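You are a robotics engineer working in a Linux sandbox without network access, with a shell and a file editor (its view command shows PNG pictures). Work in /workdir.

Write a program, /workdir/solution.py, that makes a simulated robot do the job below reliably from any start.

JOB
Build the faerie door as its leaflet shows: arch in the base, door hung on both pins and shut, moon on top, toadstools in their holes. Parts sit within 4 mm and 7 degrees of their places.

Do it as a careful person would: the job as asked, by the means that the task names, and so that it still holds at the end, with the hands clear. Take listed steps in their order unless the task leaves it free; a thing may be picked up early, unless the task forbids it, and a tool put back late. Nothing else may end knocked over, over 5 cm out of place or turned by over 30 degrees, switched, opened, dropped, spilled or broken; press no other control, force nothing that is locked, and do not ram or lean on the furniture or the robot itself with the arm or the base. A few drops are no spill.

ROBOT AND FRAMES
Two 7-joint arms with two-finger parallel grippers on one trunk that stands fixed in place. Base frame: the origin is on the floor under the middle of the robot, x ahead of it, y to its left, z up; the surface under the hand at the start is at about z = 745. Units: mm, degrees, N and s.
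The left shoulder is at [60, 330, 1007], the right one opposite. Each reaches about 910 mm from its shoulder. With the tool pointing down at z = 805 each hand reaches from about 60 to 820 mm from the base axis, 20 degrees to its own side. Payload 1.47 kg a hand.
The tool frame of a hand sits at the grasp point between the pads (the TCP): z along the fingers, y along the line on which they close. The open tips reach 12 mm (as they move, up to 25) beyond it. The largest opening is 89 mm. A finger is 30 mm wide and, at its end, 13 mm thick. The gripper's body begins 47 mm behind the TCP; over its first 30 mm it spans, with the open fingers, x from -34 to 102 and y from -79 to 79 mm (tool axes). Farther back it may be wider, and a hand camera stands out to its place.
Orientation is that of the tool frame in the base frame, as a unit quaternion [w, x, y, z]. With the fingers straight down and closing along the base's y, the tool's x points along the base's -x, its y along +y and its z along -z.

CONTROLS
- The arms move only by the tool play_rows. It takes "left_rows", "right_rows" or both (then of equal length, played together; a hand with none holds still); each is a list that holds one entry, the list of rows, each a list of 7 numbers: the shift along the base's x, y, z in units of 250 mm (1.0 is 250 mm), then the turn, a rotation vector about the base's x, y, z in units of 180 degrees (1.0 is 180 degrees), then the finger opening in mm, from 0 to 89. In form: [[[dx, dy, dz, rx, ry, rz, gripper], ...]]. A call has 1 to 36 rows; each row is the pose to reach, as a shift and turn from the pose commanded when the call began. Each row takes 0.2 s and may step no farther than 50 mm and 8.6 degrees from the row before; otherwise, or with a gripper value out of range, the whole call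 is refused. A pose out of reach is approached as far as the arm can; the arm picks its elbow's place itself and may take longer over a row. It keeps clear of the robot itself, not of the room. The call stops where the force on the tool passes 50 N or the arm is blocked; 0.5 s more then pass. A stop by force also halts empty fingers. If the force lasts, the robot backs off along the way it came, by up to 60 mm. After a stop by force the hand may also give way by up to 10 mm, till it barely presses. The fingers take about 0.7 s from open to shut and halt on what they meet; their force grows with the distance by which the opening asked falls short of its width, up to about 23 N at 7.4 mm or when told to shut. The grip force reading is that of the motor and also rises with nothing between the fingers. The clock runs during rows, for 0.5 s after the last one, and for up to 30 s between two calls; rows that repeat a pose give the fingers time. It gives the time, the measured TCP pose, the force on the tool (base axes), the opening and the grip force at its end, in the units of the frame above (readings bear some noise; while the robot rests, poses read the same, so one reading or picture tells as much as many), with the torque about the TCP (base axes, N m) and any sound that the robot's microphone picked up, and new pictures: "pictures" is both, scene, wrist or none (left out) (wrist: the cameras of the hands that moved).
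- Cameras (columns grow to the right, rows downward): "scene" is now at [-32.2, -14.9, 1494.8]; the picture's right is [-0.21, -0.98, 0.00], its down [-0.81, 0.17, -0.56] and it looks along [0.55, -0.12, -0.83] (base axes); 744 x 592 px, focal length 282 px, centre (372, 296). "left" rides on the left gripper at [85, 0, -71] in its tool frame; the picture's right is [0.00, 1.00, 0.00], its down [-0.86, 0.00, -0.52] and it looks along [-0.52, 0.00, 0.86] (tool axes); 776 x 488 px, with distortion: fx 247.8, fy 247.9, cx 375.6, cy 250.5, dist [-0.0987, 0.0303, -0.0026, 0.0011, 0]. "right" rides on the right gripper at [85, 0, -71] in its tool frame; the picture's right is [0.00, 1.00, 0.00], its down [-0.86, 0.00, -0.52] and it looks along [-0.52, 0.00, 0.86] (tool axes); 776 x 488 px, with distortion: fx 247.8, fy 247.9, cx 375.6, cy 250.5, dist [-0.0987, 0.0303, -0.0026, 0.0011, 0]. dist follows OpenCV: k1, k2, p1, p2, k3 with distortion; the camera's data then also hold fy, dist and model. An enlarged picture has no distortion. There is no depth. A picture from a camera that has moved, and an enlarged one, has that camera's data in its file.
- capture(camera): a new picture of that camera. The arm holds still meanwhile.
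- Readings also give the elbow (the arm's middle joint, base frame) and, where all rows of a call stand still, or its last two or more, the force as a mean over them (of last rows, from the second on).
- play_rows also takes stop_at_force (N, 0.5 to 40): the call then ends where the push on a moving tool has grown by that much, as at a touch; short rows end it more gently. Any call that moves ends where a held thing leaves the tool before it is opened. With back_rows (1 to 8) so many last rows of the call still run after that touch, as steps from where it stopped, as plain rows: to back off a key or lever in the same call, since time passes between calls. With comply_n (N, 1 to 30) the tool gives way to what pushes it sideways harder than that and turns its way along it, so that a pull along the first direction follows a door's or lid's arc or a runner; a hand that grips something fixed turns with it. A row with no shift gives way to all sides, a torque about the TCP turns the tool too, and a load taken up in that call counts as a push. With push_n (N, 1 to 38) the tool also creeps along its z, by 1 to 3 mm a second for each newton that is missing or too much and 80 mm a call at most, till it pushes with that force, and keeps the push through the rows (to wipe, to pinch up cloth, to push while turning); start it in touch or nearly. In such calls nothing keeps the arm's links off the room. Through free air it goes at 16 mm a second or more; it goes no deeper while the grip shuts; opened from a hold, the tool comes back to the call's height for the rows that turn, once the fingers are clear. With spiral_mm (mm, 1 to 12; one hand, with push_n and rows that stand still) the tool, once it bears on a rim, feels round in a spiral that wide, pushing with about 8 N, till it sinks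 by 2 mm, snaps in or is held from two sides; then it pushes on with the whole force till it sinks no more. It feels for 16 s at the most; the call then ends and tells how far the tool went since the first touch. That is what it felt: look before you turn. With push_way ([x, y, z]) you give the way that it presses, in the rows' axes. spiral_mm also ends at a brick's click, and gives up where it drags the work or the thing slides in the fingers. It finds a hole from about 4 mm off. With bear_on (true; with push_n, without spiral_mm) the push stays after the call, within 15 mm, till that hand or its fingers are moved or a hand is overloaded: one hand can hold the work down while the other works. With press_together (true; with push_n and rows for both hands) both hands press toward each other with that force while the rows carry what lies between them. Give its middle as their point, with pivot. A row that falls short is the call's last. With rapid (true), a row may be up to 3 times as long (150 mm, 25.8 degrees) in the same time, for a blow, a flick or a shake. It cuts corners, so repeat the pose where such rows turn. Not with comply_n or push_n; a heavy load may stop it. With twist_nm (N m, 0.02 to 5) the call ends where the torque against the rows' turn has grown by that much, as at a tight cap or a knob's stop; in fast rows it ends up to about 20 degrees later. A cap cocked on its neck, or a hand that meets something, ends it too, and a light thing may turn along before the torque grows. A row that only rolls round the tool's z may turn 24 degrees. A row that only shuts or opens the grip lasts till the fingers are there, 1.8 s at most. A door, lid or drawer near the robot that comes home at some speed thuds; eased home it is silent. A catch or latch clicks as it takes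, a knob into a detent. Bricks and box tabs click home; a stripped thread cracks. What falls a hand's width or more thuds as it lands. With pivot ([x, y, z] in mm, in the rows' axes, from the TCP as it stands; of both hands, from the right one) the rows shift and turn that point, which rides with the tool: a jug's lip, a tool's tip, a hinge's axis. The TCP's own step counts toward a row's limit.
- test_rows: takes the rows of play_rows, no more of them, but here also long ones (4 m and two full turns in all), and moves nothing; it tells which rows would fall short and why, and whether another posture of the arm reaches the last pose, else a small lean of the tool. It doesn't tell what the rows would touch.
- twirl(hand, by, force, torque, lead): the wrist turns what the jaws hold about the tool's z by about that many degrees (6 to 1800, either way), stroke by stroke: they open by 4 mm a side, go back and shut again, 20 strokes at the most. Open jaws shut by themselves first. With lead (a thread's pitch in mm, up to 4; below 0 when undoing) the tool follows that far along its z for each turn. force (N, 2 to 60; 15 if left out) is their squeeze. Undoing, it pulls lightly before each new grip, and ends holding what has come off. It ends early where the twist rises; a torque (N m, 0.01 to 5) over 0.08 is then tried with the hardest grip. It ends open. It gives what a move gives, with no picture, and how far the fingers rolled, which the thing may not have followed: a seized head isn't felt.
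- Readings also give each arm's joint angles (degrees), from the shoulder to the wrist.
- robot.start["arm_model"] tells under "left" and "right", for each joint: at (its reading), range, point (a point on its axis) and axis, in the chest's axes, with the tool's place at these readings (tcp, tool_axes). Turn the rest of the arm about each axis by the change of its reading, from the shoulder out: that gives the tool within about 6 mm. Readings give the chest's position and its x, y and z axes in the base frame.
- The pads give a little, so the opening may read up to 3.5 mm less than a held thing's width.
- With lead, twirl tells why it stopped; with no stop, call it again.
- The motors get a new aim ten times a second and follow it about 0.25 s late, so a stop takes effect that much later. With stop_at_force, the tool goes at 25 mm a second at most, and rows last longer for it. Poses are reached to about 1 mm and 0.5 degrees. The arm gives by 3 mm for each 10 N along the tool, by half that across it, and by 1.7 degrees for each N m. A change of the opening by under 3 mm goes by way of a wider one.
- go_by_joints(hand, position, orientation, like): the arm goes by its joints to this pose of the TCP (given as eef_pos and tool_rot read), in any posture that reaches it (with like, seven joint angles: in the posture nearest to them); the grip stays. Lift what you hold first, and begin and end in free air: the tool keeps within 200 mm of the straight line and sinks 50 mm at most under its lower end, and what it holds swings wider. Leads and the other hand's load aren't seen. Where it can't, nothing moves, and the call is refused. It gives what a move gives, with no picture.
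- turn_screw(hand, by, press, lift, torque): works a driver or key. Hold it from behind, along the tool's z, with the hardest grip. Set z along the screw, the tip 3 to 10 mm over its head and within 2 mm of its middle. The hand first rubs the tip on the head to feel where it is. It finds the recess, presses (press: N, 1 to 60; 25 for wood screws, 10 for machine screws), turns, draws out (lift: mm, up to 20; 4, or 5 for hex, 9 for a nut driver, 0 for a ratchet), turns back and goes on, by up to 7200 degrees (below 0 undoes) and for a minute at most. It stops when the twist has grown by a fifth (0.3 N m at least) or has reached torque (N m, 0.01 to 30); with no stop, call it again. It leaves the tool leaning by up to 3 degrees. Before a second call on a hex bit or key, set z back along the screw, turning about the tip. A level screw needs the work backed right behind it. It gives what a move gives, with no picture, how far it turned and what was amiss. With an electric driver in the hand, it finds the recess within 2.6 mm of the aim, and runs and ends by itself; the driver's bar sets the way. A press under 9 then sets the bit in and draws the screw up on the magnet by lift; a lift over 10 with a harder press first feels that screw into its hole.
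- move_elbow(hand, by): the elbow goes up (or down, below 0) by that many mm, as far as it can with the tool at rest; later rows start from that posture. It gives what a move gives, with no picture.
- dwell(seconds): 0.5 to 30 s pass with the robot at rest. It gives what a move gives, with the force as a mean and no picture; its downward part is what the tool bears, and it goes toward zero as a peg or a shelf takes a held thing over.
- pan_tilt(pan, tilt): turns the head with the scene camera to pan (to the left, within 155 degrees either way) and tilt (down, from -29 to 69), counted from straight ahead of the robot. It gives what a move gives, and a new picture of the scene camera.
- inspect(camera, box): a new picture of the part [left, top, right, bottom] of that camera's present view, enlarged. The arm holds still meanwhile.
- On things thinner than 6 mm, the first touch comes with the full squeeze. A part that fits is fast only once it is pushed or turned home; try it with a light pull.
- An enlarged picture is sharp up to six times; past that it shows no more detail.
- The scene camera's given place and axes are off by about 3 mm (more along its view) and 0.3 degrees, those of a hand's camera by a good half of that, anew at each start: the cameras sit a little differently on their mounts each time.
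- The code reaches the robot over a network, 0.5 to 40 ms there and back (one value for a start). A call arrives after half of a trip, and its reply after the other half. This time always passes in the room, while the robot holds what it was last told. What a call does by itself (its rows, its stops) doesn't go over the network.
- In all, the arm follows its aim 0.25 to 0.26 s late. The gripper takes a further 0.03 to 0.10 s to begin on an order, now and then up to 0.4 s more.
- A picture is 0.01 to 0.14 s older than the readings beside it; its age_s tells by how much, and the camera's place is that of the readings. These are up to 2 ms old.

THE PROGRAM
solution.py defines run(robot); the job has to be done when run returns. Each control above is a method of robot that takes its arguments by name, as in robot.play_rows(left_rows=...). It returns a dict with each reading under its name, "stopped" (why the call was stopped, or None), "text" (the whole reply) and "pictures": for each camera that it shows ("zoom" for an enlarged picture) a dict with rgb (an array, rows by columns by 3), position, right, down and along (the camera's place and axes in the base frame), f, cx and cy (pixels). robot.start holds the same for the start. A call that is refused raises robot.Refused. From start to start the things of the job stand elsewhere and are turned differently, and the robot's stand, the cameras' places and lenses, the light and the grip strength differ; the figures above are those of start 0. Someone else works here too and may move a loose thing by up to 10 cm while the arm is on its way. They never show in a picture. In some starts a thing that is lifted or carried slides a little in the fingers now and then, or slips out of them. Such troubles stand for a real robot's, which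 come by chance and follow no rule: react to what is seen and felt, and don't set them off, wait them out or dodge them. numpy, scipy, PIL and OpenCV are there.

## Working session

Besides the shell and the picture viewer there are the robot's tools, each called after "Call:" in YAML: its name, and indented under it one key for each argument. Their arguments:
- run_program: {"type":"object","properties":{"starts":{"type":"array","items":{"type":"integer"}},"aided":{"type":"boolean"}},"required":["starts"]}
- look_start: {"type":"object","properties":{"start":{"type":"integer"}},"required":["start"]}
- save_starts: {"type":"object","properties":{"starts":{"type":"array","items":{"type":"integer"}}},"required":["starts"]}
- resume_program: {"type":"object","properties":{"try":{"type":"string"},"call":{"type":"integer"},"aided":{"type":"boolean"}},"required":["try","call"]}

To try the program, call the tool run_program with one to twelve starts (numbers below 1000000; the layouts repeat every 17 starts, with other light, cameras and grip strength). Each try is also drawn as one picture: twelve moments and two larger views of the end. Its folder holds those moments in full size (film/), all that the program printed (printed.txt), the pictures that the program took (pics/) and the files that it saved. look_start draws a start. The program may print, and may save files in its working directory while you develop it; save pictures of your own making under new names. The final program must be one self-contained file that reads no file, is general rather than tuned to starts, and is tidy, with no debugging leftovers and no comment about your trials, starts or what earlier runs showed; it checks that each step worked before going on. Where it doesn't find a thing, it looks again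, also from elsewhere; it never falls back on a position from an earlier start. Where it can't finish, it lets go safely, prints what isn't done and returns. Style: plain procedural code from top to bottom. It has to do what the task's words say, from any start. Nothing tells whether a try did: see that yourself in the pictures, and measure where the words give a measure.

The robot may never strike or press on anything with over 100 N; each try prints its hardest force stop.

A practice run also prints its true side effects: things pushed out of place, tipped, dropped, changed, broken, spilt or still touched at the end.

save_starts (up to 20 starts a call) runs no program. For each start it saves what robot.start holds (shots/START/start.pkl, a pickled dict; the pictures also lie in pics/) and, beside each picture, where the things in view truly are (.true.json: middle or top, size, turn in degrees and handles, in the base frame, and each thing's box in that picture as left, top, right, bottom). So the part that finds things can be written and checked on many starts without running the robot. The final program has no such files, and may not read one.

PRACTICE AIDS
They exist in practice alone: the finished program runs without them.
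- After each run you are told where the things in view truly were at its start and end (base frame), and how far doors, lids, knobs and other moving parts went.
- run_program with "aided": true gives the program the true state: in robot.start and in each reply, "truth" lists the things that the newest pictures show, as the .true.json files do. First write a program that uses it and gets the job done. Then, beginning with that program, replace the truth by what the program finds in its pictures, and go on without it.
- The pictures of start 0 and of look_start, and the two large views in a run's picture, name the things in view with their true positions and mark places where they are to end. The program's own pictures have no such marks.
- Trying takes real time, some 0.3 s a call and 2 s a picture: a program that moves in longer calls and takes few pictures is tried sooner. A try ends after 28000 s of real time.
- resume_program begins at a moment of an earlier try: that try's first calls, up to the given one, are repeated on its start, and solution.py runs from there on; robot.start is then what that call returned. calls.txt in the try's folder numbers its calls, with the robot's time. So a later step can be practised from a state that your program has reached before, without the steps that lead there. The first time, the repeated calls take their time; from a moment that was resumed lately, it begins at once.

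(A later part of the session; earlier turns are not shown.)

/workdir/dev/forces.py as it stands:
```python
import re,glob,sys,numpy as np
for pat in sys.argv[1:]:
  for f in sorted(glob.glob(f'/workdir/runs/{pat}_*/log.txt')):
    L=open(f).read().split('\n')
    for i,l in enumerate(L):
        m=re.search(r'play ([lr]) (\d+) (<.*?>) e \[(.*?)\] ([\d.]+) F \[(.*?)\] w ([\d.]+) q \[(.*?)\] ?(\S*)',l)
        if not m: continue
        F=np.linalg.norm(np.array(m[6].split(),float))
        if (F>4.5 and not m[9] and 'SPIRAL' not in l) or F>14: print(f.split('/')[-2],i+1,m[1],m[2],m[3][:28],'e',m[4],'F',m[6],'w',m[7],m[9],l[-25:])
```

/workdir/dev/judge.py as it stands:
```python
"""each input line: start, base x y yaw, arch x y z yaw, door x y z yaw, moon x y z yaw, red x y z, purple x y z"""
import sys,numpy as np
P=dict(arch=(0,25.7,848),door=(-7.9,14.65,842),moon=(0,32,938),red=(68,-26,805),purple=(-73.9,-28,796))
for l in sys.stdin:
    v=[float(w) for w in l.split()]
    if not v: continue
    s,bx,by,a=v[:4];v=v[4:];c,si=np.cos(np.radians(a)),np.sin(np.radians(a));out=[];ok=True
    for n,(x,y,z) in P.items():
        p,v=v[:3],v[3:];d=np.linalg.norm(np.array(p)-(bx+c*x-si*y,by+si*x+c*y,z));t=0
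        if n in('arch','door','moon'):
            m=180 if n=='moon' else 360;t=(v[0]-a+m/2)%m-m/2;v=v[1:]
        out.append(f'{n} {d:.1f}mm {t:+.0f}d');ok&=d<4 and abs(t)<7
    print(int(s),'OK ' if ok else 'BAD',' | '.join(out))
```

Call:
run_program:
  starts: [189,190,191,192,193,194,195,196,197,198,199,200]

```text
start 189: the program ran to its end; ended at 697 s after 313 calls; force stops 0; side effects: none; picture: runs/055_start189/film.png
truly, at the start (base frame, mm): mossy base middle [494.0, -282.0, 768.0], turned -96.0 degrees; stone arch middle [539.0, -56.0, 835.0], turned -96.0 degrees; teal faerie door middle [432.0, -36.0, 810.0], turned -96.0 degrees; gold moon topper middle [594.0, -32.0, 772.0], turned 75.0 degrees; red toadstool middle [315.0, -289.0, 792.0], turned 171.0 degrees; purple toadstool middle [614.0, -152.0, 774.0], turned -153.0 degrees; faerie door project board middle [461.0, -178.0, 755.0], turned -96.0 degrees; purple t-shirt middle [481.0, -638.0, 783.0]; laundry tray middle [477.0, -630.0, 772.0], turned -90.0 degrees; folded green t-shirt middle [457.0, 305.0, 776.0], turned -89.0 degrees
truly, at the end (base frame, mm): mossy base middle [494.0, -282.0, 768.0], turned -96.0 degrees; stone arch middle [518.0, -285.0, 848.0], turned -96.0 degrees; teal faerie door middle [509.0, -276.0, 842.0], turned -96.0 degrees; gold moon topper middle [525.0, -286.0, 938.0], turned 83.0 degrees; red toadstool middle [459.0, -348.0, 805.0], turned 165.0 degrees; purple toadstool middle [473.0, -206.0, 796.0], turned 106.0 degrees; folded green t-shirt middle [457.0, 305.0, 776.0], turned -89.0 degrees; folded green t-shirt middle [467.0, 309.0, 755.0], turned -91.0 degrees; half moon middle [422.0, 503.0, 751.0], turned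 -65.0 degrees; sign letter a middle [337.0, 497.0, 751.0], turned -70.0 degrees
purple: the purple left the fingers
The faerie door is built.
calls 313 pics 127 clock 696.6 real 729

start 190: the program ran to its end; ended at 519 s after 247 calls; force stops 0; side effects: none; picture: runs/055_start190/film.png
truly, at the start (base frame, mm): mossy base middle [504.0, -144.0, 768.0], turned 127.0 degrees; stone arch middle [486.0, 98.0, 835.0], turned -90.0 degrees; teal faerie door middle [378.0, 105.0, 810.0], turned -90.0 degrees; gold moon topper middle [235.0, -71.0, 763.0], turned 49.0 degrees; red toadstool middle [326.0, -48.0, 792.0], turned 18.0 degrees; purple toadstool middle [311.0, 36.0, 783.0], turned 171.0 degrees; faerie door project board middle [424.0, -32.0, 755.0], turned -90.0 degrees; door leaflet middle [737.0, 160.0, 878.0], turned -90.0 degrees; purple t-shirt middle [431.0, -538.0, 783.0]; folded green t-shirt middle [407.0, 405.0, 776.0], turned -89.0 degrees; laundry tray middle [427.0, -530.0, 772.0], turned -90.0 degrees; folded green t-shirt middle [417.0, 410.0, 755.0], turned -91.0 degrees
truly, at the end (base frame, mm): mossy base middle [504.0, -144.0, 768.0], turned 127.0 degrees; stone arch middle [483.0, -158.0, 848.0], turned 127.0 degrees; teal faerie door middle [497.0, -158.0, 842.0], turned 127.0 degrees; gold moon topper middle [478.0, -162.0, 938.0], turned 127.0 degrees; red toadstool middle [484.0, -74.0, 805.0], turned 18.0 degrees; purple toadstool middle [571.0, -185.0, 796.0], turned 172.0 degrees; folded green t-shirt middle [407.0, 405.0, 776.0], turned -89.0 degrees; folded green t-shirt middle [417.0, 410.0, 755.0], turned -91.0 degrees; purple t-shirt middle [431.0, -538.0, 783.0]
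The faerie door is built.
calls 247 pics 104 clock 519.0 real 592

start 191: the program ran to its end; ended at 538 s after 233 calls; force stops 0; side effects: none; picture: runs/055_start191/film.png
truly, at the start (base frame, mm): mossy base middle [560.0, -49.0, 768.0], turned -9.0 degrees; stone arch middle [531.0, 184.0, 835.0], turned -90.0 degrees; teal faerie door middle [423.0, 192.0, 810.0], turned -90.0 degrees; gold moon topper middle [463.0, 115.0, 772.0], turned -39.0 degrees; red toadstool middle [462.0, -211.0, 783.0], turned -55.0 degrees; purple toadstool middle [292.0, -29.0, 774.0], turned -140.0 degrees; purple t-shirt middle [481.0, -438.0, 783.0]; faerie door project board middle [468.0, 54.0, 755.0], turned -90.0 degrees; laundry tray middle [477.0, -430.0, 772.0], turned -90.0 degrees
truly, at the end (base frame, mm): mossy base middle [560.0, -49.0, 768.0], turned -9.0 degrees; stone arch middle [564.0, -25.0, 848.0], turned -8.0 degrees; teal faerie door middle [555.0, -34.0, 842.0], turned -8.0 degrees; gold moon topper middle [565.0, -19.0, 938.0], turned -8.0 degrees; red toadstool middle [624.0, -86.0, 805.0], turned -53.0 degrees; purple toadstool middle [483.0, -66.0, 796.0], turned -141.0 degrees; folded green t-shirt middle [457.0, 505.0, 776.0], turned -89.0 degrees; purple t-shirt middle [481.0, -438.0, 783.0]; folded green t-shirt middle [467.0, 510.0, 755.0], turned -91.0 degrees; laundry tray middle [477.0, -430.0, 772.0], turned -90.0 degrees
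The faerie door is built.
calls 233 pics 100 clock 538.1 real 563

start 192: the program ran to its end; ended at 565 s after 260 calls; force stops 0; side effects: none; picture: runs/055_start192/film.png
truly, at the start (base frame, mm): mossy base middle [509.0, -199.0, 768.0], turned -44.0 degrees; stone arch middle [489.0, 83.0, 835.0], turned -90.0 degrees; teal faerie door middle [380.0, 91.0, 810.0], turned -90.0 degrees; gold moon topper middle [338.0, -303.0, 752.0], turned -138.0 degrees; red toadstool middle [261.0, 58.0, 783.0], turned -77.0 degrees; purple toadstool middle [442.0, -33.0, 783.0], turned -170.0 degrees; door leaflet middle [693.0, 227.0, 878.0], turned -88.0 degrees; faerie door project board middle [424.0, -47.0, 755.0], turned -90.0 degrees; folded green t-shirt middle [407.0, 405.0, 776.0], turned -89.0 degrees; folded green t-shirt middle [417.0, 410.0, 755.0], turned -91.0 degrees; purple t-shirt middle [431.0, -538.0, 783.0]; laundry tray middle [427.0, -530.0, 772.0], turned -90.0 degrees
truly, at the end (base frame, mm): mossy base middle [509.0, -199.0, 768.0], turned -44.0 degrees; stone arch middle [527.0, -182.0, 848.0], turned -44.0 degrees; teal faerie door middle [514.0, -184.0, 842.0], turned -44.0 degrees; gold moon topper middle [531.0, -178.0, 938.0], turned -43.0 degrees; red toadstool middle [539.0, -267.0, 805.0], turned -75.0 degrees; purple toadstool middle [436.0, -169.0, 796.0], turned -171.0 degrees; folded green t-shirt middle [407.0, 405.0, 776.0], turned -89.0 degrees; folded green t-shirt middle [417.0, 410.0, 755.0], turned -91.0 degrees; purple t-shirt middle [431.0, -538.0, 783.0]
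The faerie door is built.
calls 260 pics 112 clock 564.4 real 618

start 193: the program ran to its end; ended at 712 s after 339 calls; force stops 0; side effects: none; picture: runs/055_start193/film.png
truly, at the start (base frame, mm): mossy base middle [626.0, -206.0, 768.0], turned -68.0 degrees; stone arch middle [581.0, 40.0, 835.0], turned -90.0 degrees; teal faerie door middle [472.0, 48.0, 810.0], turned -90.0 degrees; gold moon topper middle [341.0, -273.0, 760.0], turned -156.0 degrees; red toadstool middle [379.0, -313.0, 766.0], turned -175.0 degrees; purple toadstool middle [338.0, -204.0, 774.0], turned 13.0 degrees; purple t-shirt middle [531.0, -588.0, 783.0]; laundry tray middle [527.0, -580.0, 772.0], turned -90.0 degrees; faerie door project board middle [517.0, -90.0, 755.0], turned -90.0 degrees
truly, at the end (base frame, mm): mossy base middle [626.0, -206.0, 768.0], turned -68.0 degrees; stone arch middle [649.0, -197.0, 848.0], turned -68.0 degrees; teal faerie door middle [636.0, -194.0, 842.0], turned -68.0 degrees; gold moon topper middle [654.0, -195.0, 938.0], turned -67.0 degrees; red toadstool middle [627.0, -279.0, 805.0], turned 168.0 degrees; purple toadstool middle [571.0, -149.0, 796.0], turned 11.0 degrees; folded green t-shirt middle [507.0, 355.0, 776.0], turned -89.0 degrees; folded green t-shirt middle [517.0, 359.0, 755.0], turned -91.0 degrees; sign letter a middle [387.0, 547.0, 751.0], turned -70.0 degrees
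moon: the red has slid too far in the fingers
The faerie door is built.
calls 339 pics 145 clock 711.6 real 798

start 194: the program ran to its end; ended at 558 s after 248 calls; force stops 0; side effects: none; picture: runs/055_start194/film.png
truly, at the start (base frame, mm): mossy base middle [614.0, -78.0, 768.0], turned 91.0 degrees; stone arch middle [580.0, 140.0, 835.0], turned -90.0 degrees; teal faerie door middle [472.0, 148.0, 810.0], turned -90.0 degrees; gold moon topper middle [346.0, 112.0, 763.0], turned -75.0 degrees; red toadstool middle [479.0, 57.0, 792.0], turned 71.0 degrees; purple toadstool middle [378.0, -123.0, 783.0], turned -103.0 degrees; faerie door project board middle [517.0, 10.0, 755.0], turned -90.0 degrees; purple t-shirt middle [531.0, -488.0, 783.0]; laundry tray middle [527.0, -480.0, 772.0], turned -90.0 degrees; folded green t-shirt middle [507.0, 456.0, 776.0], turned -89.0 degrees; folded green t-shirt middle [517.0, 460.0, 755.0], turned -91.0 degrees
truly, at the end (base frame, mm): mossy base middle [614.0, -78.0, 768.0], turned 91.0 degrees; stone arch middle [589.0, -79.0, 848.0], turned 91.0 degrees; teal faerie door middle [600.0, -86.0, 842.0], turned 92.0 degrees; gold moon topper middle [583.0, -79.0, 938.0], turned -89.0 degrees; red toadstool middle [640.0, -9.0, 805.0], turned 71.0 degrees; purple toadstool middle [645.0, -151.0, 796.0], turned -102.0 degrees; folded green t-shirt middle [507.0, 456.0, 776.0], turned -89.0 degrees; folded green t-shirt middle [517.0, 460.0, 755.0], turned -91.0 degrees; purple t-shirt middle [531.0, -488.0, 783.0]
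The faerie door is built.
calls 248 pics 96 clock 557.5 real 568

start 195: the program ran to its end; ended at 551 s after 248 calls; force stops 0; side effects: none; picture: runs/055_start195/film.png
truly, at the start (base frame, mm): mossy base middle [490.0, -262.0, 768.0], turned -97.0 degrees; stone arch middle [521.0, 8.0, 835.0], turned -90.0 degrees; teal faerie door middle [413.0, 15.0, 810.0], turned -90.0 degrees; gold moon topper middle [633.0, -166.0, 763.0], turned 58.0 degrees; red toadstool middle [638.0, -81.0, 783.0], turned 9.0 degrees; purple toadstool middle [372.0, -399.0, 774.0], turned -138.0 degrees; faerie door project board middle [459.0, -123.0, 755.0], turned -90.0 degrees; folded green t-shirt middle [457.0, 305.0, 776.0], turned -89.0 degrees; purple t-shirt middle [481.0, -638.0, 783.0]; folded green t-shirt middle [467.0, 309.0, 755.0], turned -91.0 degrees; laundry tray middle [477.0, -630.0, 772.0], turned -90.0 degrees
truly, at the end (base frame, mm): mossy base middle [490.0, -262.0, 768.0], turned -97.0 degrees; stone arch middle [514.0, -266.0, 848.0], turned -98.0 degrees; teal faerie door middle [505.0, -257.0, 842.0], turned -97.0 degrees; gold moon topper middle [521.0, -267.0, 938.0], turned 82.0 degrees; red toadstool middle [455.0, -327.0, 805.0], turned 11.0 degrees; purple toadstool middle [470.0, -186.0, 796.0], turned -143.0 degrees; folded green t-shirt middle [457.0, 305.0, 776.0], turned -89.0 degrees; folded green t-shirt middle [467.0, 309.0, 755.0], turned -91.0 degrees; half moon middle [422.0, 503.0, 751.0], turned -65.0 degrees; sign letter a middle [337.0, 497.0, 751.0], turned -70.0 degrees
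The faerie door is built.
calls 248 pics 98 clock 551.4 real 598

start 196: the program ran to its end; ended at 577 s after 248 calls; force stops 0; side effects: none; picture: runs/055_start196/film.png
truly, at the start (base frame, mm): mossy base middle [633.0, -77.0, 768.0], turned -22.0 degrees; stone arch middle [582.0, 199.0, 835.0], turned -90.0 degrees; teal faerie door middle [473.0, 207.0, 810.0], turned -90.0 degrees; gold moon topper middle [343.0, 49.0, 763.0], turned 48.0 degrees; red toadstool middle [444.0, 106.0, 792.0], turned 72.0 degrees; purple toadstool middle [353.0, -148.0, 774.0], turned -32.0 degrees; faerie door project board middle [519.0, 69.0, 755.0], turned -90.0 degrees
truly, at the end (base frame, mm): mossy base middle [633.0, -77.0, 768.0], turned -22.0 degrees; stone arch middle [643.0, -54.0, 848.0], turned -22.0 degrees; teal faerie door middle [631.0, -61.0, 842.0], turned -23.0 degrees; gold moon topper middle [645.0, -48.0, 938.0], turned -22.0 degrees; red toadstool middle [687.0, -127.0, 805.0], turned 74.0 degrees; purple toadstool middle [554.0, -76.0, 796.0], turned -25.0 degrees; folded green t-shirt middle [507.0, 505.0, 776.0], turned -89.0 degrees; purple t-shirt middle [531.0, -438.0, 783.0]; folded green t-shirt middle [517.0, 509.0, 755.0], turned -91.0 degrees
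The faerie door is built.
calls 248 pics 101 clock 576.7 real 612

start 197: the program ran to its end; ended at 556 s after 239 calls; force stops 0; side effects: none; picture: runs/055_start197/film.png
truly, at the start (base frame, mm): mossy base middle [571.0, -259.0, 768.0], turned -26.0 degrees; stone arch middle [530.0, 40.0, 835.0], turned -90.0 degrees; teal faerie door middle [422.0, 48.0, 810.0], turned -90.0 degrees; gold moon topper middle [442.0, -49.0, 772.0], turned 76.0 degrees; red toadstool middle [307.0, -134.0, 783.0], turned -164.0 degrees; purple toadstool middle [391.0, -312.0, 783.0], turned -21.0 degrees; faerie door project board middle [467.0, -90.0, 755.0], turned -90.0 degrees; door leaflet middle [779.0, 113.0, 878.0], turned -95.0 degrees; purple t-shirt middle [481.0, -588.0, 783.0]
truly, at the end (base frame, mm): mossy base middle [571.0, -259.0, 768.0], turned -26.0 degrees; stone arch middle [582.0, -236.0, 848.0], turned -26.0 degrees; teal faerie door middle [570.0, -243.0, 842.0], turned -26.0 degrees; gold moon topper middle [584.0, -230.0, 938.0], turned 153.0 degrees; red toadstool middle [621.0, -313.0, 805.0], turned -158.0 degrees; purple toadstool middle [492.0, -252.0, 796.0], turned -21.0 degrees; folded green t-shirt middle [457.0, 355.0, 776.0], turned -89.0 degrees; folded green t-shirt middle [467.0, 360.0, 755.0], turned -91.0 degrees; half moon middle [422.0, 553.0, 751.0], turned -65.0 degrees; sign letter a middle [337.0, 547.0, 751.0], turned -70.0 degrees
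The faerie door is built.
calls 239 pics 96 clock 555.4 real 570

start 198: the program ran to its end; ended at 556 s after 275 calls; force stops 0; side effects: none; picture: runs/055_start198/film.png
truly, at the start (base frame, mm): mossy base middle [480.0, -65.0, 768.0], turned -134.0 degrees; stone arch middle [484.0, 213.0, 835.0], turned -92.0 degrees; teal faerie door middle [376.0, 225.0, 810.0], turned -92.0 degrees; gold moon topper middle [307.0, 163.0, 772.0], turned -128.0 degrees; red toadstool middle [322.0, -233.0, 783.0], turned 139.0 degrees; purple toadstool middle [408.0, 138.0, 783.0], turned 166.0 degrees; purple t-shirt middle [431.0, -438.0, 783.0]; laundry tray middle [427.0, -430.0, 772.0], turned -90.0 degrees; faerie door project board middle [416.0, 85.0, 755.0], turned -92.0 degrees; door leaflet middle [731.0, 200.0, 878.0], turned -89.0 degrees
truly, at the end (base frame, mm): mossy base middle [479.0, -66.0, 768.0], turned -134.0 degrees; stone arch middle [497.0, -83.0, 848.0], turned -134.0 degrees; teal faerie door middle [495.0, -70.0, 842.0], turned -134.0 degrees; gold moon topper middle [502.0, -89.0, 938.0], turned -133.0 degrees; red toadstool middle [413.0, -97.0, 805.0], turned -168.0 degrees; purple toadstool middle [509.0, 7.0, 796.0], turned 167.0 degrees; purple t-shirt middle [431.0, -438.0, 783.0]; folded green t-shirt middle [407.0, 505.0, 776.0], turned -89.0 degrees; laundry tray middle [427.0, -430.0, 772.0], turned -90.0 degrees; folded green t-shirt middle [417.0, 510.0, 755.0], turned -91.0 degrees
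The faerie door is built.
calls 275 pics 124 clock 555.9 real 613

start 199: the program ran to its end; ended at 537 s after 248 calls; force stops 0; side effects: none; picture: runs/055_start199/film.png
truly, at the start (base frame, mm): mossy base middle [506.0, -314.0, 768.0], turned -147.0 degrees; stone arch middle [594.0, 11.0, 835.0], turned -97.0 degrees; teal faerie door middle [487.0, 33.0, 810.0], turned -97.0 degrees; gold moon topper middle [496.0, -68.0, 772.0], turned -113.0 degrees; red toadstool middle [346.0, -216.0, 783.0], turned 123.0 degrees; purple toadstool middle [378.0, -92.0, 783.0], turned 131.0 degrees; faerie door project board middle [514.0, -110.0, 755.0], turned -97.0 degrees; purple t-shirt middle [531.0, -588.0, 783.0]; laundry tray middle [527.0, -580.0, 772.0], turned -90.0 degrees; door leaflet middle [843.0, 126.0, 878.0], turned -93.0 degrees
truly, at the end (base frame, mm): mossy base middle [506.0, -314.0, 768.0], turned -147.0 degrees; stone arch middle [520.0, -335.0, 848.0], turned -147.0 degrees; teal faerie door middle [521.0, -322.0, 842.0], turned -146.0 degrees; gold moon topper middle [524.0, -340.0, 938.0], turned -146.0 degrees; red toadstool middle [434.0, -329.0, 805.0], turned 126.0 degrees; purple toadstool middle [553.0, -249.0, 796.0], turned 127.0 degrees; folded green t-shirt middle [507.0, 356.0, 776.0], turned -89.0 degrees; folded green t-shirt middle [517.0, 360.0, 755.0], turned -91.0 degrees; sign letter a middle [387.0, 547.0, 751.0], turned -70.0 degrees
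The faerie door is built.
calls 248 pics 106 clock 537.2 real 582

start 200: the program ran to its end; ended at 536 s after 243 calls; force stops 0; side effects: none; picture: runs/055_start200/film.png
truly, at the start (base frame, mm): mossy base middle [481.0, -158.0, 768.0], turned 161.0 degrees; stone arch middle [513.0, 103.0, 835.0], turned -94.0 degrees; teal faerie door middle [405.0, 119.0, 810.0], turned -94.0 degrees; gold moon topper middle [620.0, 96.0, 763.0], turned -90.0 degrees; red toadstool middle [305.0, -9.0, 792.0], turned -121.0 degrees; purple toadstool middle [365.0, -344.0, 774.0], turned -115.0 degrees; faerie door project board middle [440.0, -22.0, 755.0], turned -94.0 degrees; purple t-shirt middle [481.0, -538.0, 783.0]; laundry tray middle [477.0, -530.0, 772.0], turned -90.0 degrees; door leaflet middle [770.0, 159.0, 878.0], turned -97.0 degrees; folded green t-shirt middle [457.0, 405.0, 776.0], turned -89.0 degrees; folded green t-shirt middle [467.0, 410.0, 755.0], turned -91.0 degrees
truly, at the end (base frame, mm): mossy base middle [481.0, -158.0, 768.0], turned 161.0 degrees; stone arch middle [473.0, -181.0, 848.0], turned 161.0 degrees; teal faerie door middle [484.0, -174.0, 842.0], turned 162.0 degrees; gold moon topper middle [471.0, -187.0, 938.0], turned 161.0 degrees; red toadstool middle [425.0, -110.0, 805.0], turned -121.0 degrees; purple toadstool middle [561.0, -154.0, 796.0], turned -111.0 degrees; folded green t-shirt middle [457.0, 405.0, 776.0], turned -89.0 degrees; folded green t-shirt middle [467.0, 410.0, 755.0], turned -91.0 degrees
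The faerie door is built.
calls 243 pics 98 clock 535.6 real 583
```

```bash
cd /workdir; python3 dev/judge.py <<'E'
189 494 -282 -96 518 -285 848 -96 509 -276 842 -96 525 -286 938 83 459 -348 805 473 -206 796
190 504 -144 127 483 -158 848 127 497 -158 842 127 478 -162 938 127 484 -74 805 571 -185 796
191 560 -49 -9 564 -25 848 -8 555 -34 842 -8 565 -19 938 -8 624 -86 805 483 -66 796
192 509 -199 -44 527 -182 848 -44 514 -184 842 -44 531 -178 938 -43 539 -267 805 436 -169 796
193 626 -206 -68 649 -197 848 -68 636 -194 842 -68 654 -195 938 -67 627 -279 805 571 -149 796
194 614 -78 91 589 -79 848 91 600 -86 842 92 583 -79 938 -89 640 -9 805 645 -151 796
195 490 -262 -97 514 -266 848 -98 505 -257 842 -97 521 -267 938 82 455 -327 805 470 -186 796
196 633 -77 -22 643 -54 848 -22 631 -61 842 -23 645 -48 938 -22 687 -127 805 554 -76 796
197 571 -259 -26 582 -236 848 -26 570 -243 842 -26 584 -230 938 153 621 -313 805 492 -252 796
198 479 -66 -134 497 -83 848 -134 495 -70 842 -134 502 -89 938 -133 413 -97 805 509 7 796
199 506 -314 -147 520 -335 848 -147 521 -322 842 -146 524 -340 938 -146 434 -329 805 553 -249 796
200 481 -158 161 473 -181 848 161 484 -174 842 162 471 -187 938 161 425 -110 805 561 -154 796
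E
python3 dev/forces.py 055 | tail -15; grep -n -B12 -A4 'purple left' runs/055_start189/log.txt | grep -v 'sure 0\.[012]'| cut -c1-200 | head -30
```

```text
189 OK  arch 1.6mm +0d | door 0.5mm +0d | moon 1.1mm -1d | red 2.3mm +0d | purple 1.0mm +0d
190 OK  arch 1.5mm +0d | door 1.1mm +0d | moon 1.3mm +0d | red 0.2mm +0d | purple 1.2mm +0d
191 OK  arch 1.4mm +1d | door 0.9mm +1d | moon 1.6mm +1d | red 1.1mm +0d | purple 1.0mm +0d
192 OK  arch 1.5mm +0d | door 1.1mm +0d | moon 2.0mm +1d | red 2.2mm +0d | purple 1.3mm +0d
193 OK  arch 1.0mm +0d | door 1.0mm +0d | moon 1.9mm +1d | red 0.4mm +0d | purple 1.7mm +0d
194 OK  arch 0.9mm +0d | door 0.5mm +1d | moon 1.1mm +0d | red 1.3mm +0d | purple 1.8mm +0d
195 OK  arch 1.7mm -1d | door 1.2mm +0d | moon 1.3mm -1d | red 1.1mm +0d | purple 1.4mm +0d
196 OK  arch 0.9mm +0d | door 0.6mm -1d | moon 0.7mm +0d | red 0.8mm +0d | purple 0.7mm +0d
197 OK  arch 0.3mm +0d | door 0.7mm +0d | moon 1.1mm -1d | red 0.9mm +0d | purple 0.4mm +0d
198 OK  arch 1.0mm +0d | door 0.5mm +0d | moon 0.8mm +1d | red 0.2mm +0d | purple 1.3mm +0d
199 OK  arch 0.6mm +0d | door 0.4mm +1d | moon 1.0mm +1d | red 0.8mm +0d | purple 1.3mm +0d
200 OK  arch 1.4mm +0d | door 0.5mm +1d | moon 1.3mm +0d | red 1.3mm +0d | purple 1.9mm +0d
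278-207  520s   next_move purple -> [purple,right,grasp(0, 0, 0)c0<0.0,0.0,56.0 yaw90.0 z(0.000,0.000,-1.00)>,goal(base<-73.9,-28.0,13.0 yaw140.0 z(0.000,0.000,1.00)>)] (3.6s)
279-207  520s   take right purple grasp(0, 0, 0)c0<0.0,0.0,56.0 yaw90.0 z(0.000,0.000,-1.00)> 
280-209  528s    play r 39 <613.6,-151.8,848.2 yaw135.4 z(0.003,0.001,-1.00)> e [-0.1  0.3  0.5] 0.1 F [0.3 0.  0. ] w 50.0 q [-22  39  50  97 -34  60 -96]   
281-210  530s    measure purple [#89] <614.1,-151.4,744.9 yaw45.4 z(-0.003,-0.001,1.00)> sure 0.71 moved [0.4 0. ] 
282-211  530s    play r 1 <613.9,-151.5,838.2 yaw135.4 z(0.003,0.001,-1.00)> e [-0.6 -0.3 -0.1] 0.1 F [-0.2 -0.9  0.2] w 50.0 q [-23  41  50  98 -36  59 -95]   
283-212  532s    play r 10 <614.0,-151.4,800.8 yaw135.4 z(0.003,0.001,-1.00)> e [ 1.2  0.4 -0.8] 0.1 F [-0.3  0.3 -0.8] w 49.6 q [-21  44  47  98 -39  55 -94] 4  
284-213  532s    play r 1 <614.0,-151.4,800.8 yaw135.4 z(0.003,0.001,-1.00)> e [-0.6 -0.7  0.3] 0.1 F [ 0.8 -0.7  0.6] w 49.6 q [-21  44  48  99 -39  55 -94] 4  
285-214  533s    play r 1 <614.0,-151.4,800.8 yaw135.4 z(0.003,0.001,-1.00)> e [ 0.4 -0.2  0.1] 0.4 F [-0.3  0.1 -0.3] w 49.6 q [-21  44  48  98 -39  55 -94] 4  
286-215  535s    play r 6 <614.4,-151.6,800.9 yaw135.8 z(0.003,0.001,-1.00)> e [-0.1  0.3  0.3] 0.1 F [0.1 0.4 1. ] w 34.8 q [-21  44  48  98 -39  55 -94]   
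287-216  537s    play r 11 <614.3,-151.3,826.2 yaw135.8 z(0.004,0.000,-1.00)> e [ 0.6  0.4 -1. ] 0.0 F [0.6 0.1 0.5] w 34.8 q [-22  42  49  98 -37  58 -95]   
288-216  537s   put right goal(base<-73.9,-28.0,13.0 yaw140.0 z(0.000,0.000,1.00)>) 
289-219  541s    hold purple #90 [0.6, 0.57] shift [ 1.  -0.2 -1.6] turn [ 0.8 -0.3  0. ] [0.53, 0.52, 0.53] 
290:220  546s    !! put the purple left the fingers
291-220  546s   recover 
292-221  549s    play r 15 <535.8,-128.9,1092.8 yaw133.6 z(0.004,0.009,-1.00)> e [ 1.1 -1.7  0. ] 0.0 F [ 1.   0.9 -0.1] w 0.0 q [ -34   16   68   87  -15   86 -100]   
293-221  549s   locate purple 
294-221  549s    survey 
```

View /workdir/runs/055_start189/film.png

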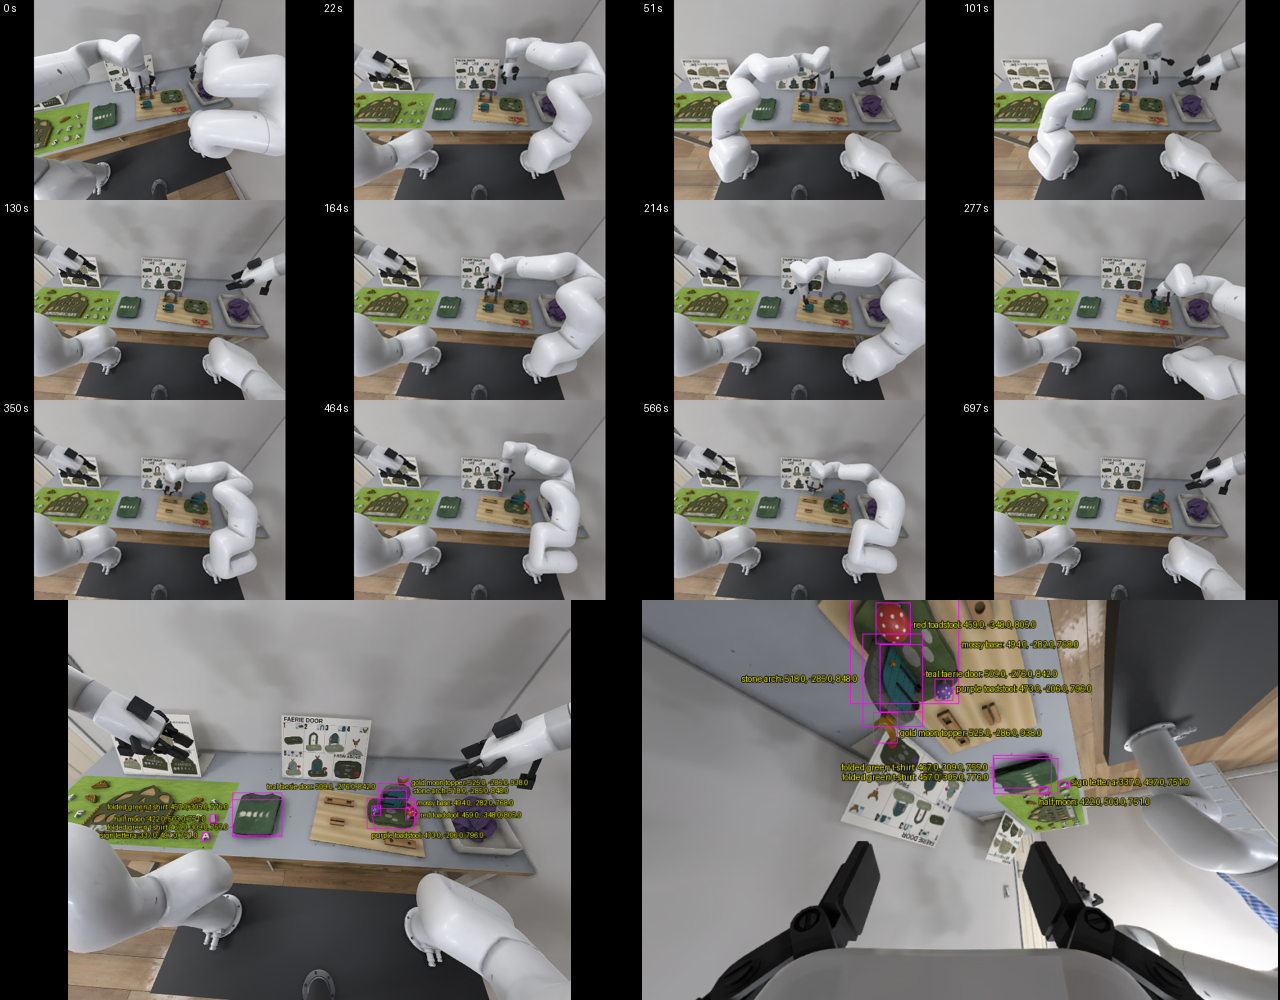

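```bash
cd /workdir; rm -rf runs/055_start*/shots; cp -r dev/src dev/src_bak_055; cat dev/src/10_geometry.py | sed -n 20,170p
```

```text
# ---------------------------------------------------------------- poses

def turn(axis, degrees=1.0):
    return cv2.Rodrigues(np.asarray(axis, float) * np.radians(degrees))[0]


def turn_vector(R):
    return Rotation.from_matrix(R).as_rotvec(degrees=True)


def pose(p=(0, 0, 0), R=np.eye(3)):
    T = np.eye(4)
    T[:3, :3], T[:3, 3] = R, p
    return T


def inverse(T):
    return pose(-T[:3, :3].T @ T[:3, 3], T[:3, :3].T)


def apply(T, points):
    return np.asarray(points, float) @ T[:3, :3].T + T[:3, 3]


def shifted(T, by):
    return pose(T[:3, 3] + by, T[:3, :3])


def upright(T):
    return pose(T[:3, 3], turn(Z, np.degrees(np.arctan2(T[1, 0], T[0, 0]))))


def between(A, B, share):
    spin = turn(turn_vector(B[:3, :3] @ A[:3, :3].T), share)
    return pose(A[:3, 3] + share * (B[:3, 3] - A[:3, 3]), spin @ A[:3, :3])


def unit(v):
    return v / (np.linalg.norm(v, axis=-1, keepdims=True) + 1e-12)


def angle(a, b):
    return np.degrees(np.arccos(np.clip(unit(a) @ unit(b), -1, 1)))


def apart(A, B):
    """Distance and angle between two poses."""
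    return np.linalg.norm(A[:3, 3] - B[:3, 3]), np.linalg.norm(turn_vector(A[:3, :3] @ B[:3, :3].T))


# ---------------------------------------------------------------- shape models

PAINTS = ['plain', 'stone', 'teal', 'gold', 'red', 'purple', 'moss', 'wood', 'iron', 'cream', 'paper', 'ink', 'table']


def solid(points, paint='plain'):
    """A convex piece."""
    hull = ConvexHull(np.array(points, float))
    planes = hull.equations[np.unique(hull.equations.round(3) + 0.0, axis=0, return_index=True)[1]]
    return dict(hull=hull, planes=planes, paint=PAINTS.index(paint))


def block(xs, ys, zs, paint='plain'):
    return solid(list(product(xs, ys, zs)), paint)


def slab(outline, ys, paint):
    """An outline in x and z, drawn out along y."""
    return solid([(x, y, z) for x, z in outline for y in ys], paint)


def arc(x, y, radius, first=0, last=360, sides=16):
    a = np.radians(np.linspace(first, last, sides + 1))
    return np.c_[np.cos(a), np.sin(a)] * radius + (x, y)


def lathe(x, y, profile, paint, sides=16):
    """A profile of (radius, z), turned about an upright axis."""
    return solid([(u, v, z) for r, z in profile for u, v in arc(x, y, r, sides=sides)[:-1]], paint)


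def band(outer, inner, half, bevel, paint):
    """The strip between two lines in x and z, 2 * half thick, with bevelled edges."""
    sections = [[(x, side * y, z) for p, q in (ends, ends[::-1]) for side in (-1, 1)
                 for (x, z), y in ((p, half - bevel), (p + (q - p) * min(bevel / np.linalg.norm(q - p), 0.3), half))]
                for ends in np.stack([outer, inner], axis=1)]
    return [solid(a + b, paint) for a, b in zip(sections, sections[1:])]


def oblong(x, y, width, depth):
    return np.array([(-1, -1), (1, -1), (1, 1), (-1, 1), (-1, -1)]) * (width / 2, depth / 2) + (x, y)


def patch(outline, z, paint):
    """Edges round a hole or spot (outline anticlockwise) in a level face of the given paint."""
    points = np.array([(x, y, z) for x, y in outline])
    return [(a, b, Z, Z, np.cross(Z, unit(b - a)), PAINTS.index(paint)) for a, b in zip(points, points[1:])]


def gaps(shape, points):
    """About how far each point lies outside a shape; below 0 inside it."""
    beyond = points @ shape['planes'][:, :3].T + shape['planes'][:, 3]
    return np.maximum.reduceat(beyond, shape['starts'], axis=1).min(axis=1)


def least_gap(shape, T, points, most=30.0):
    """The smallest gap between a shape at T and any of the points, counted up to most."""
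    local = apply(inverse(T), points)
    near = ((local > shape['box'][0] - most) & (local < shape['box'][1] + most)).all(axis=1)
    return min(most, gaps(shape, local[near]).min()) if near.any() else most


def make_shape(solids, patches=(), step=2.0, skin_step=4.0):
    """Joins convex pieces, and spreads sample points over their skin and along their edges."""
    shape = dict(planes=np.vstack([s['planes'] for s in solids]), solids=solids,
                 starts=np.cumsum([0] + [len(s['planes']) for s in solids[:-1]]),
                 corners=np.vstack([s['hull'].points for s in solids]))
    edges, skin = [], []
    for piece in solids:
        hull = piece['hull']
        normals, facets = hull.equations[:, :3], hull.points[hull.simplices]
        for i, k in product(range(len(normals)), range(3)):
            j = hull.neighbors[i, k]
            if j > i and normals[i] @ normals[j] < 0.9999:
                a, b = np.delete(facets[i], k, axis=0)
                edges.append((a, b, normals[i], normals[j], unit(normals[i] + normals[j]), piece['paint']))
        areas = np.linalg.norm(np.cross(facets[:, 1] - facets[:, 0], facets[:, 2] - facets[:, 0]), axis=1)
        pick = RANDOM.choice(len(areas), int(hull.area / skin_step ** 2) + 1, p=areas / areas.sum())
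        points = np.einsum('ni,nij->nj', RANDOM.dirichlet([1, 1, 1], len(pick)), facets[pick])
        skin.append(np.c_[points, normals[pick], np.full(len(pick), piece['paint'])])
    samples = []
    for a, b, n1, n2, out, paint in edges + list(patches):
        count = max(1, round(np.linalg.norm(b - a) / step))
        samples += [[*(a + (b - a) * (i + 0.5) / count), *unit(b - a), *n1, *n2, *out, paint] for i in range(count)]
    samples, skin = np.array(samples), RANDOM.permutation(np.vstack(skin))
    at, n1, n2 = samples[:, :3], samples[:, 6:9], samples[:, 9:12]
    bare = (gaps(shape, at + 0.1 * n1 - 0.05 * n2) > 0) & (gaps(shape, at + 0.1 * n2 - 0.05 * n1) > 0)
    shape['edges'] = samples[bare | (n1 == n2).all(axis=1)]
    shape['skin'] = skin[gaps(shape, skin[:, :3] + 0.1 * skin[:, 3:6]) > 0]
    shape['box'] = shape['corners'].min(axis=0), shape['corners'].max(axis=0)
    shape['points'] = np.vstack([np.unique(shape['corners'].round(1), axis=0),
                                 RANDOM.permutation(shape['edges'])[:400, :3], shape['skin'][:300, :3]])
    shape['paint'] = solids[0]['paint']
    shape['middle'] = shape['skin'][shape['skin'][:, 6] == shape['paint'], :3].mean(axis=0)
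    shape['radius'] = np.linalg.norm(shape['corners'] - shape['middle'], axis=1).max()
    return shape
```

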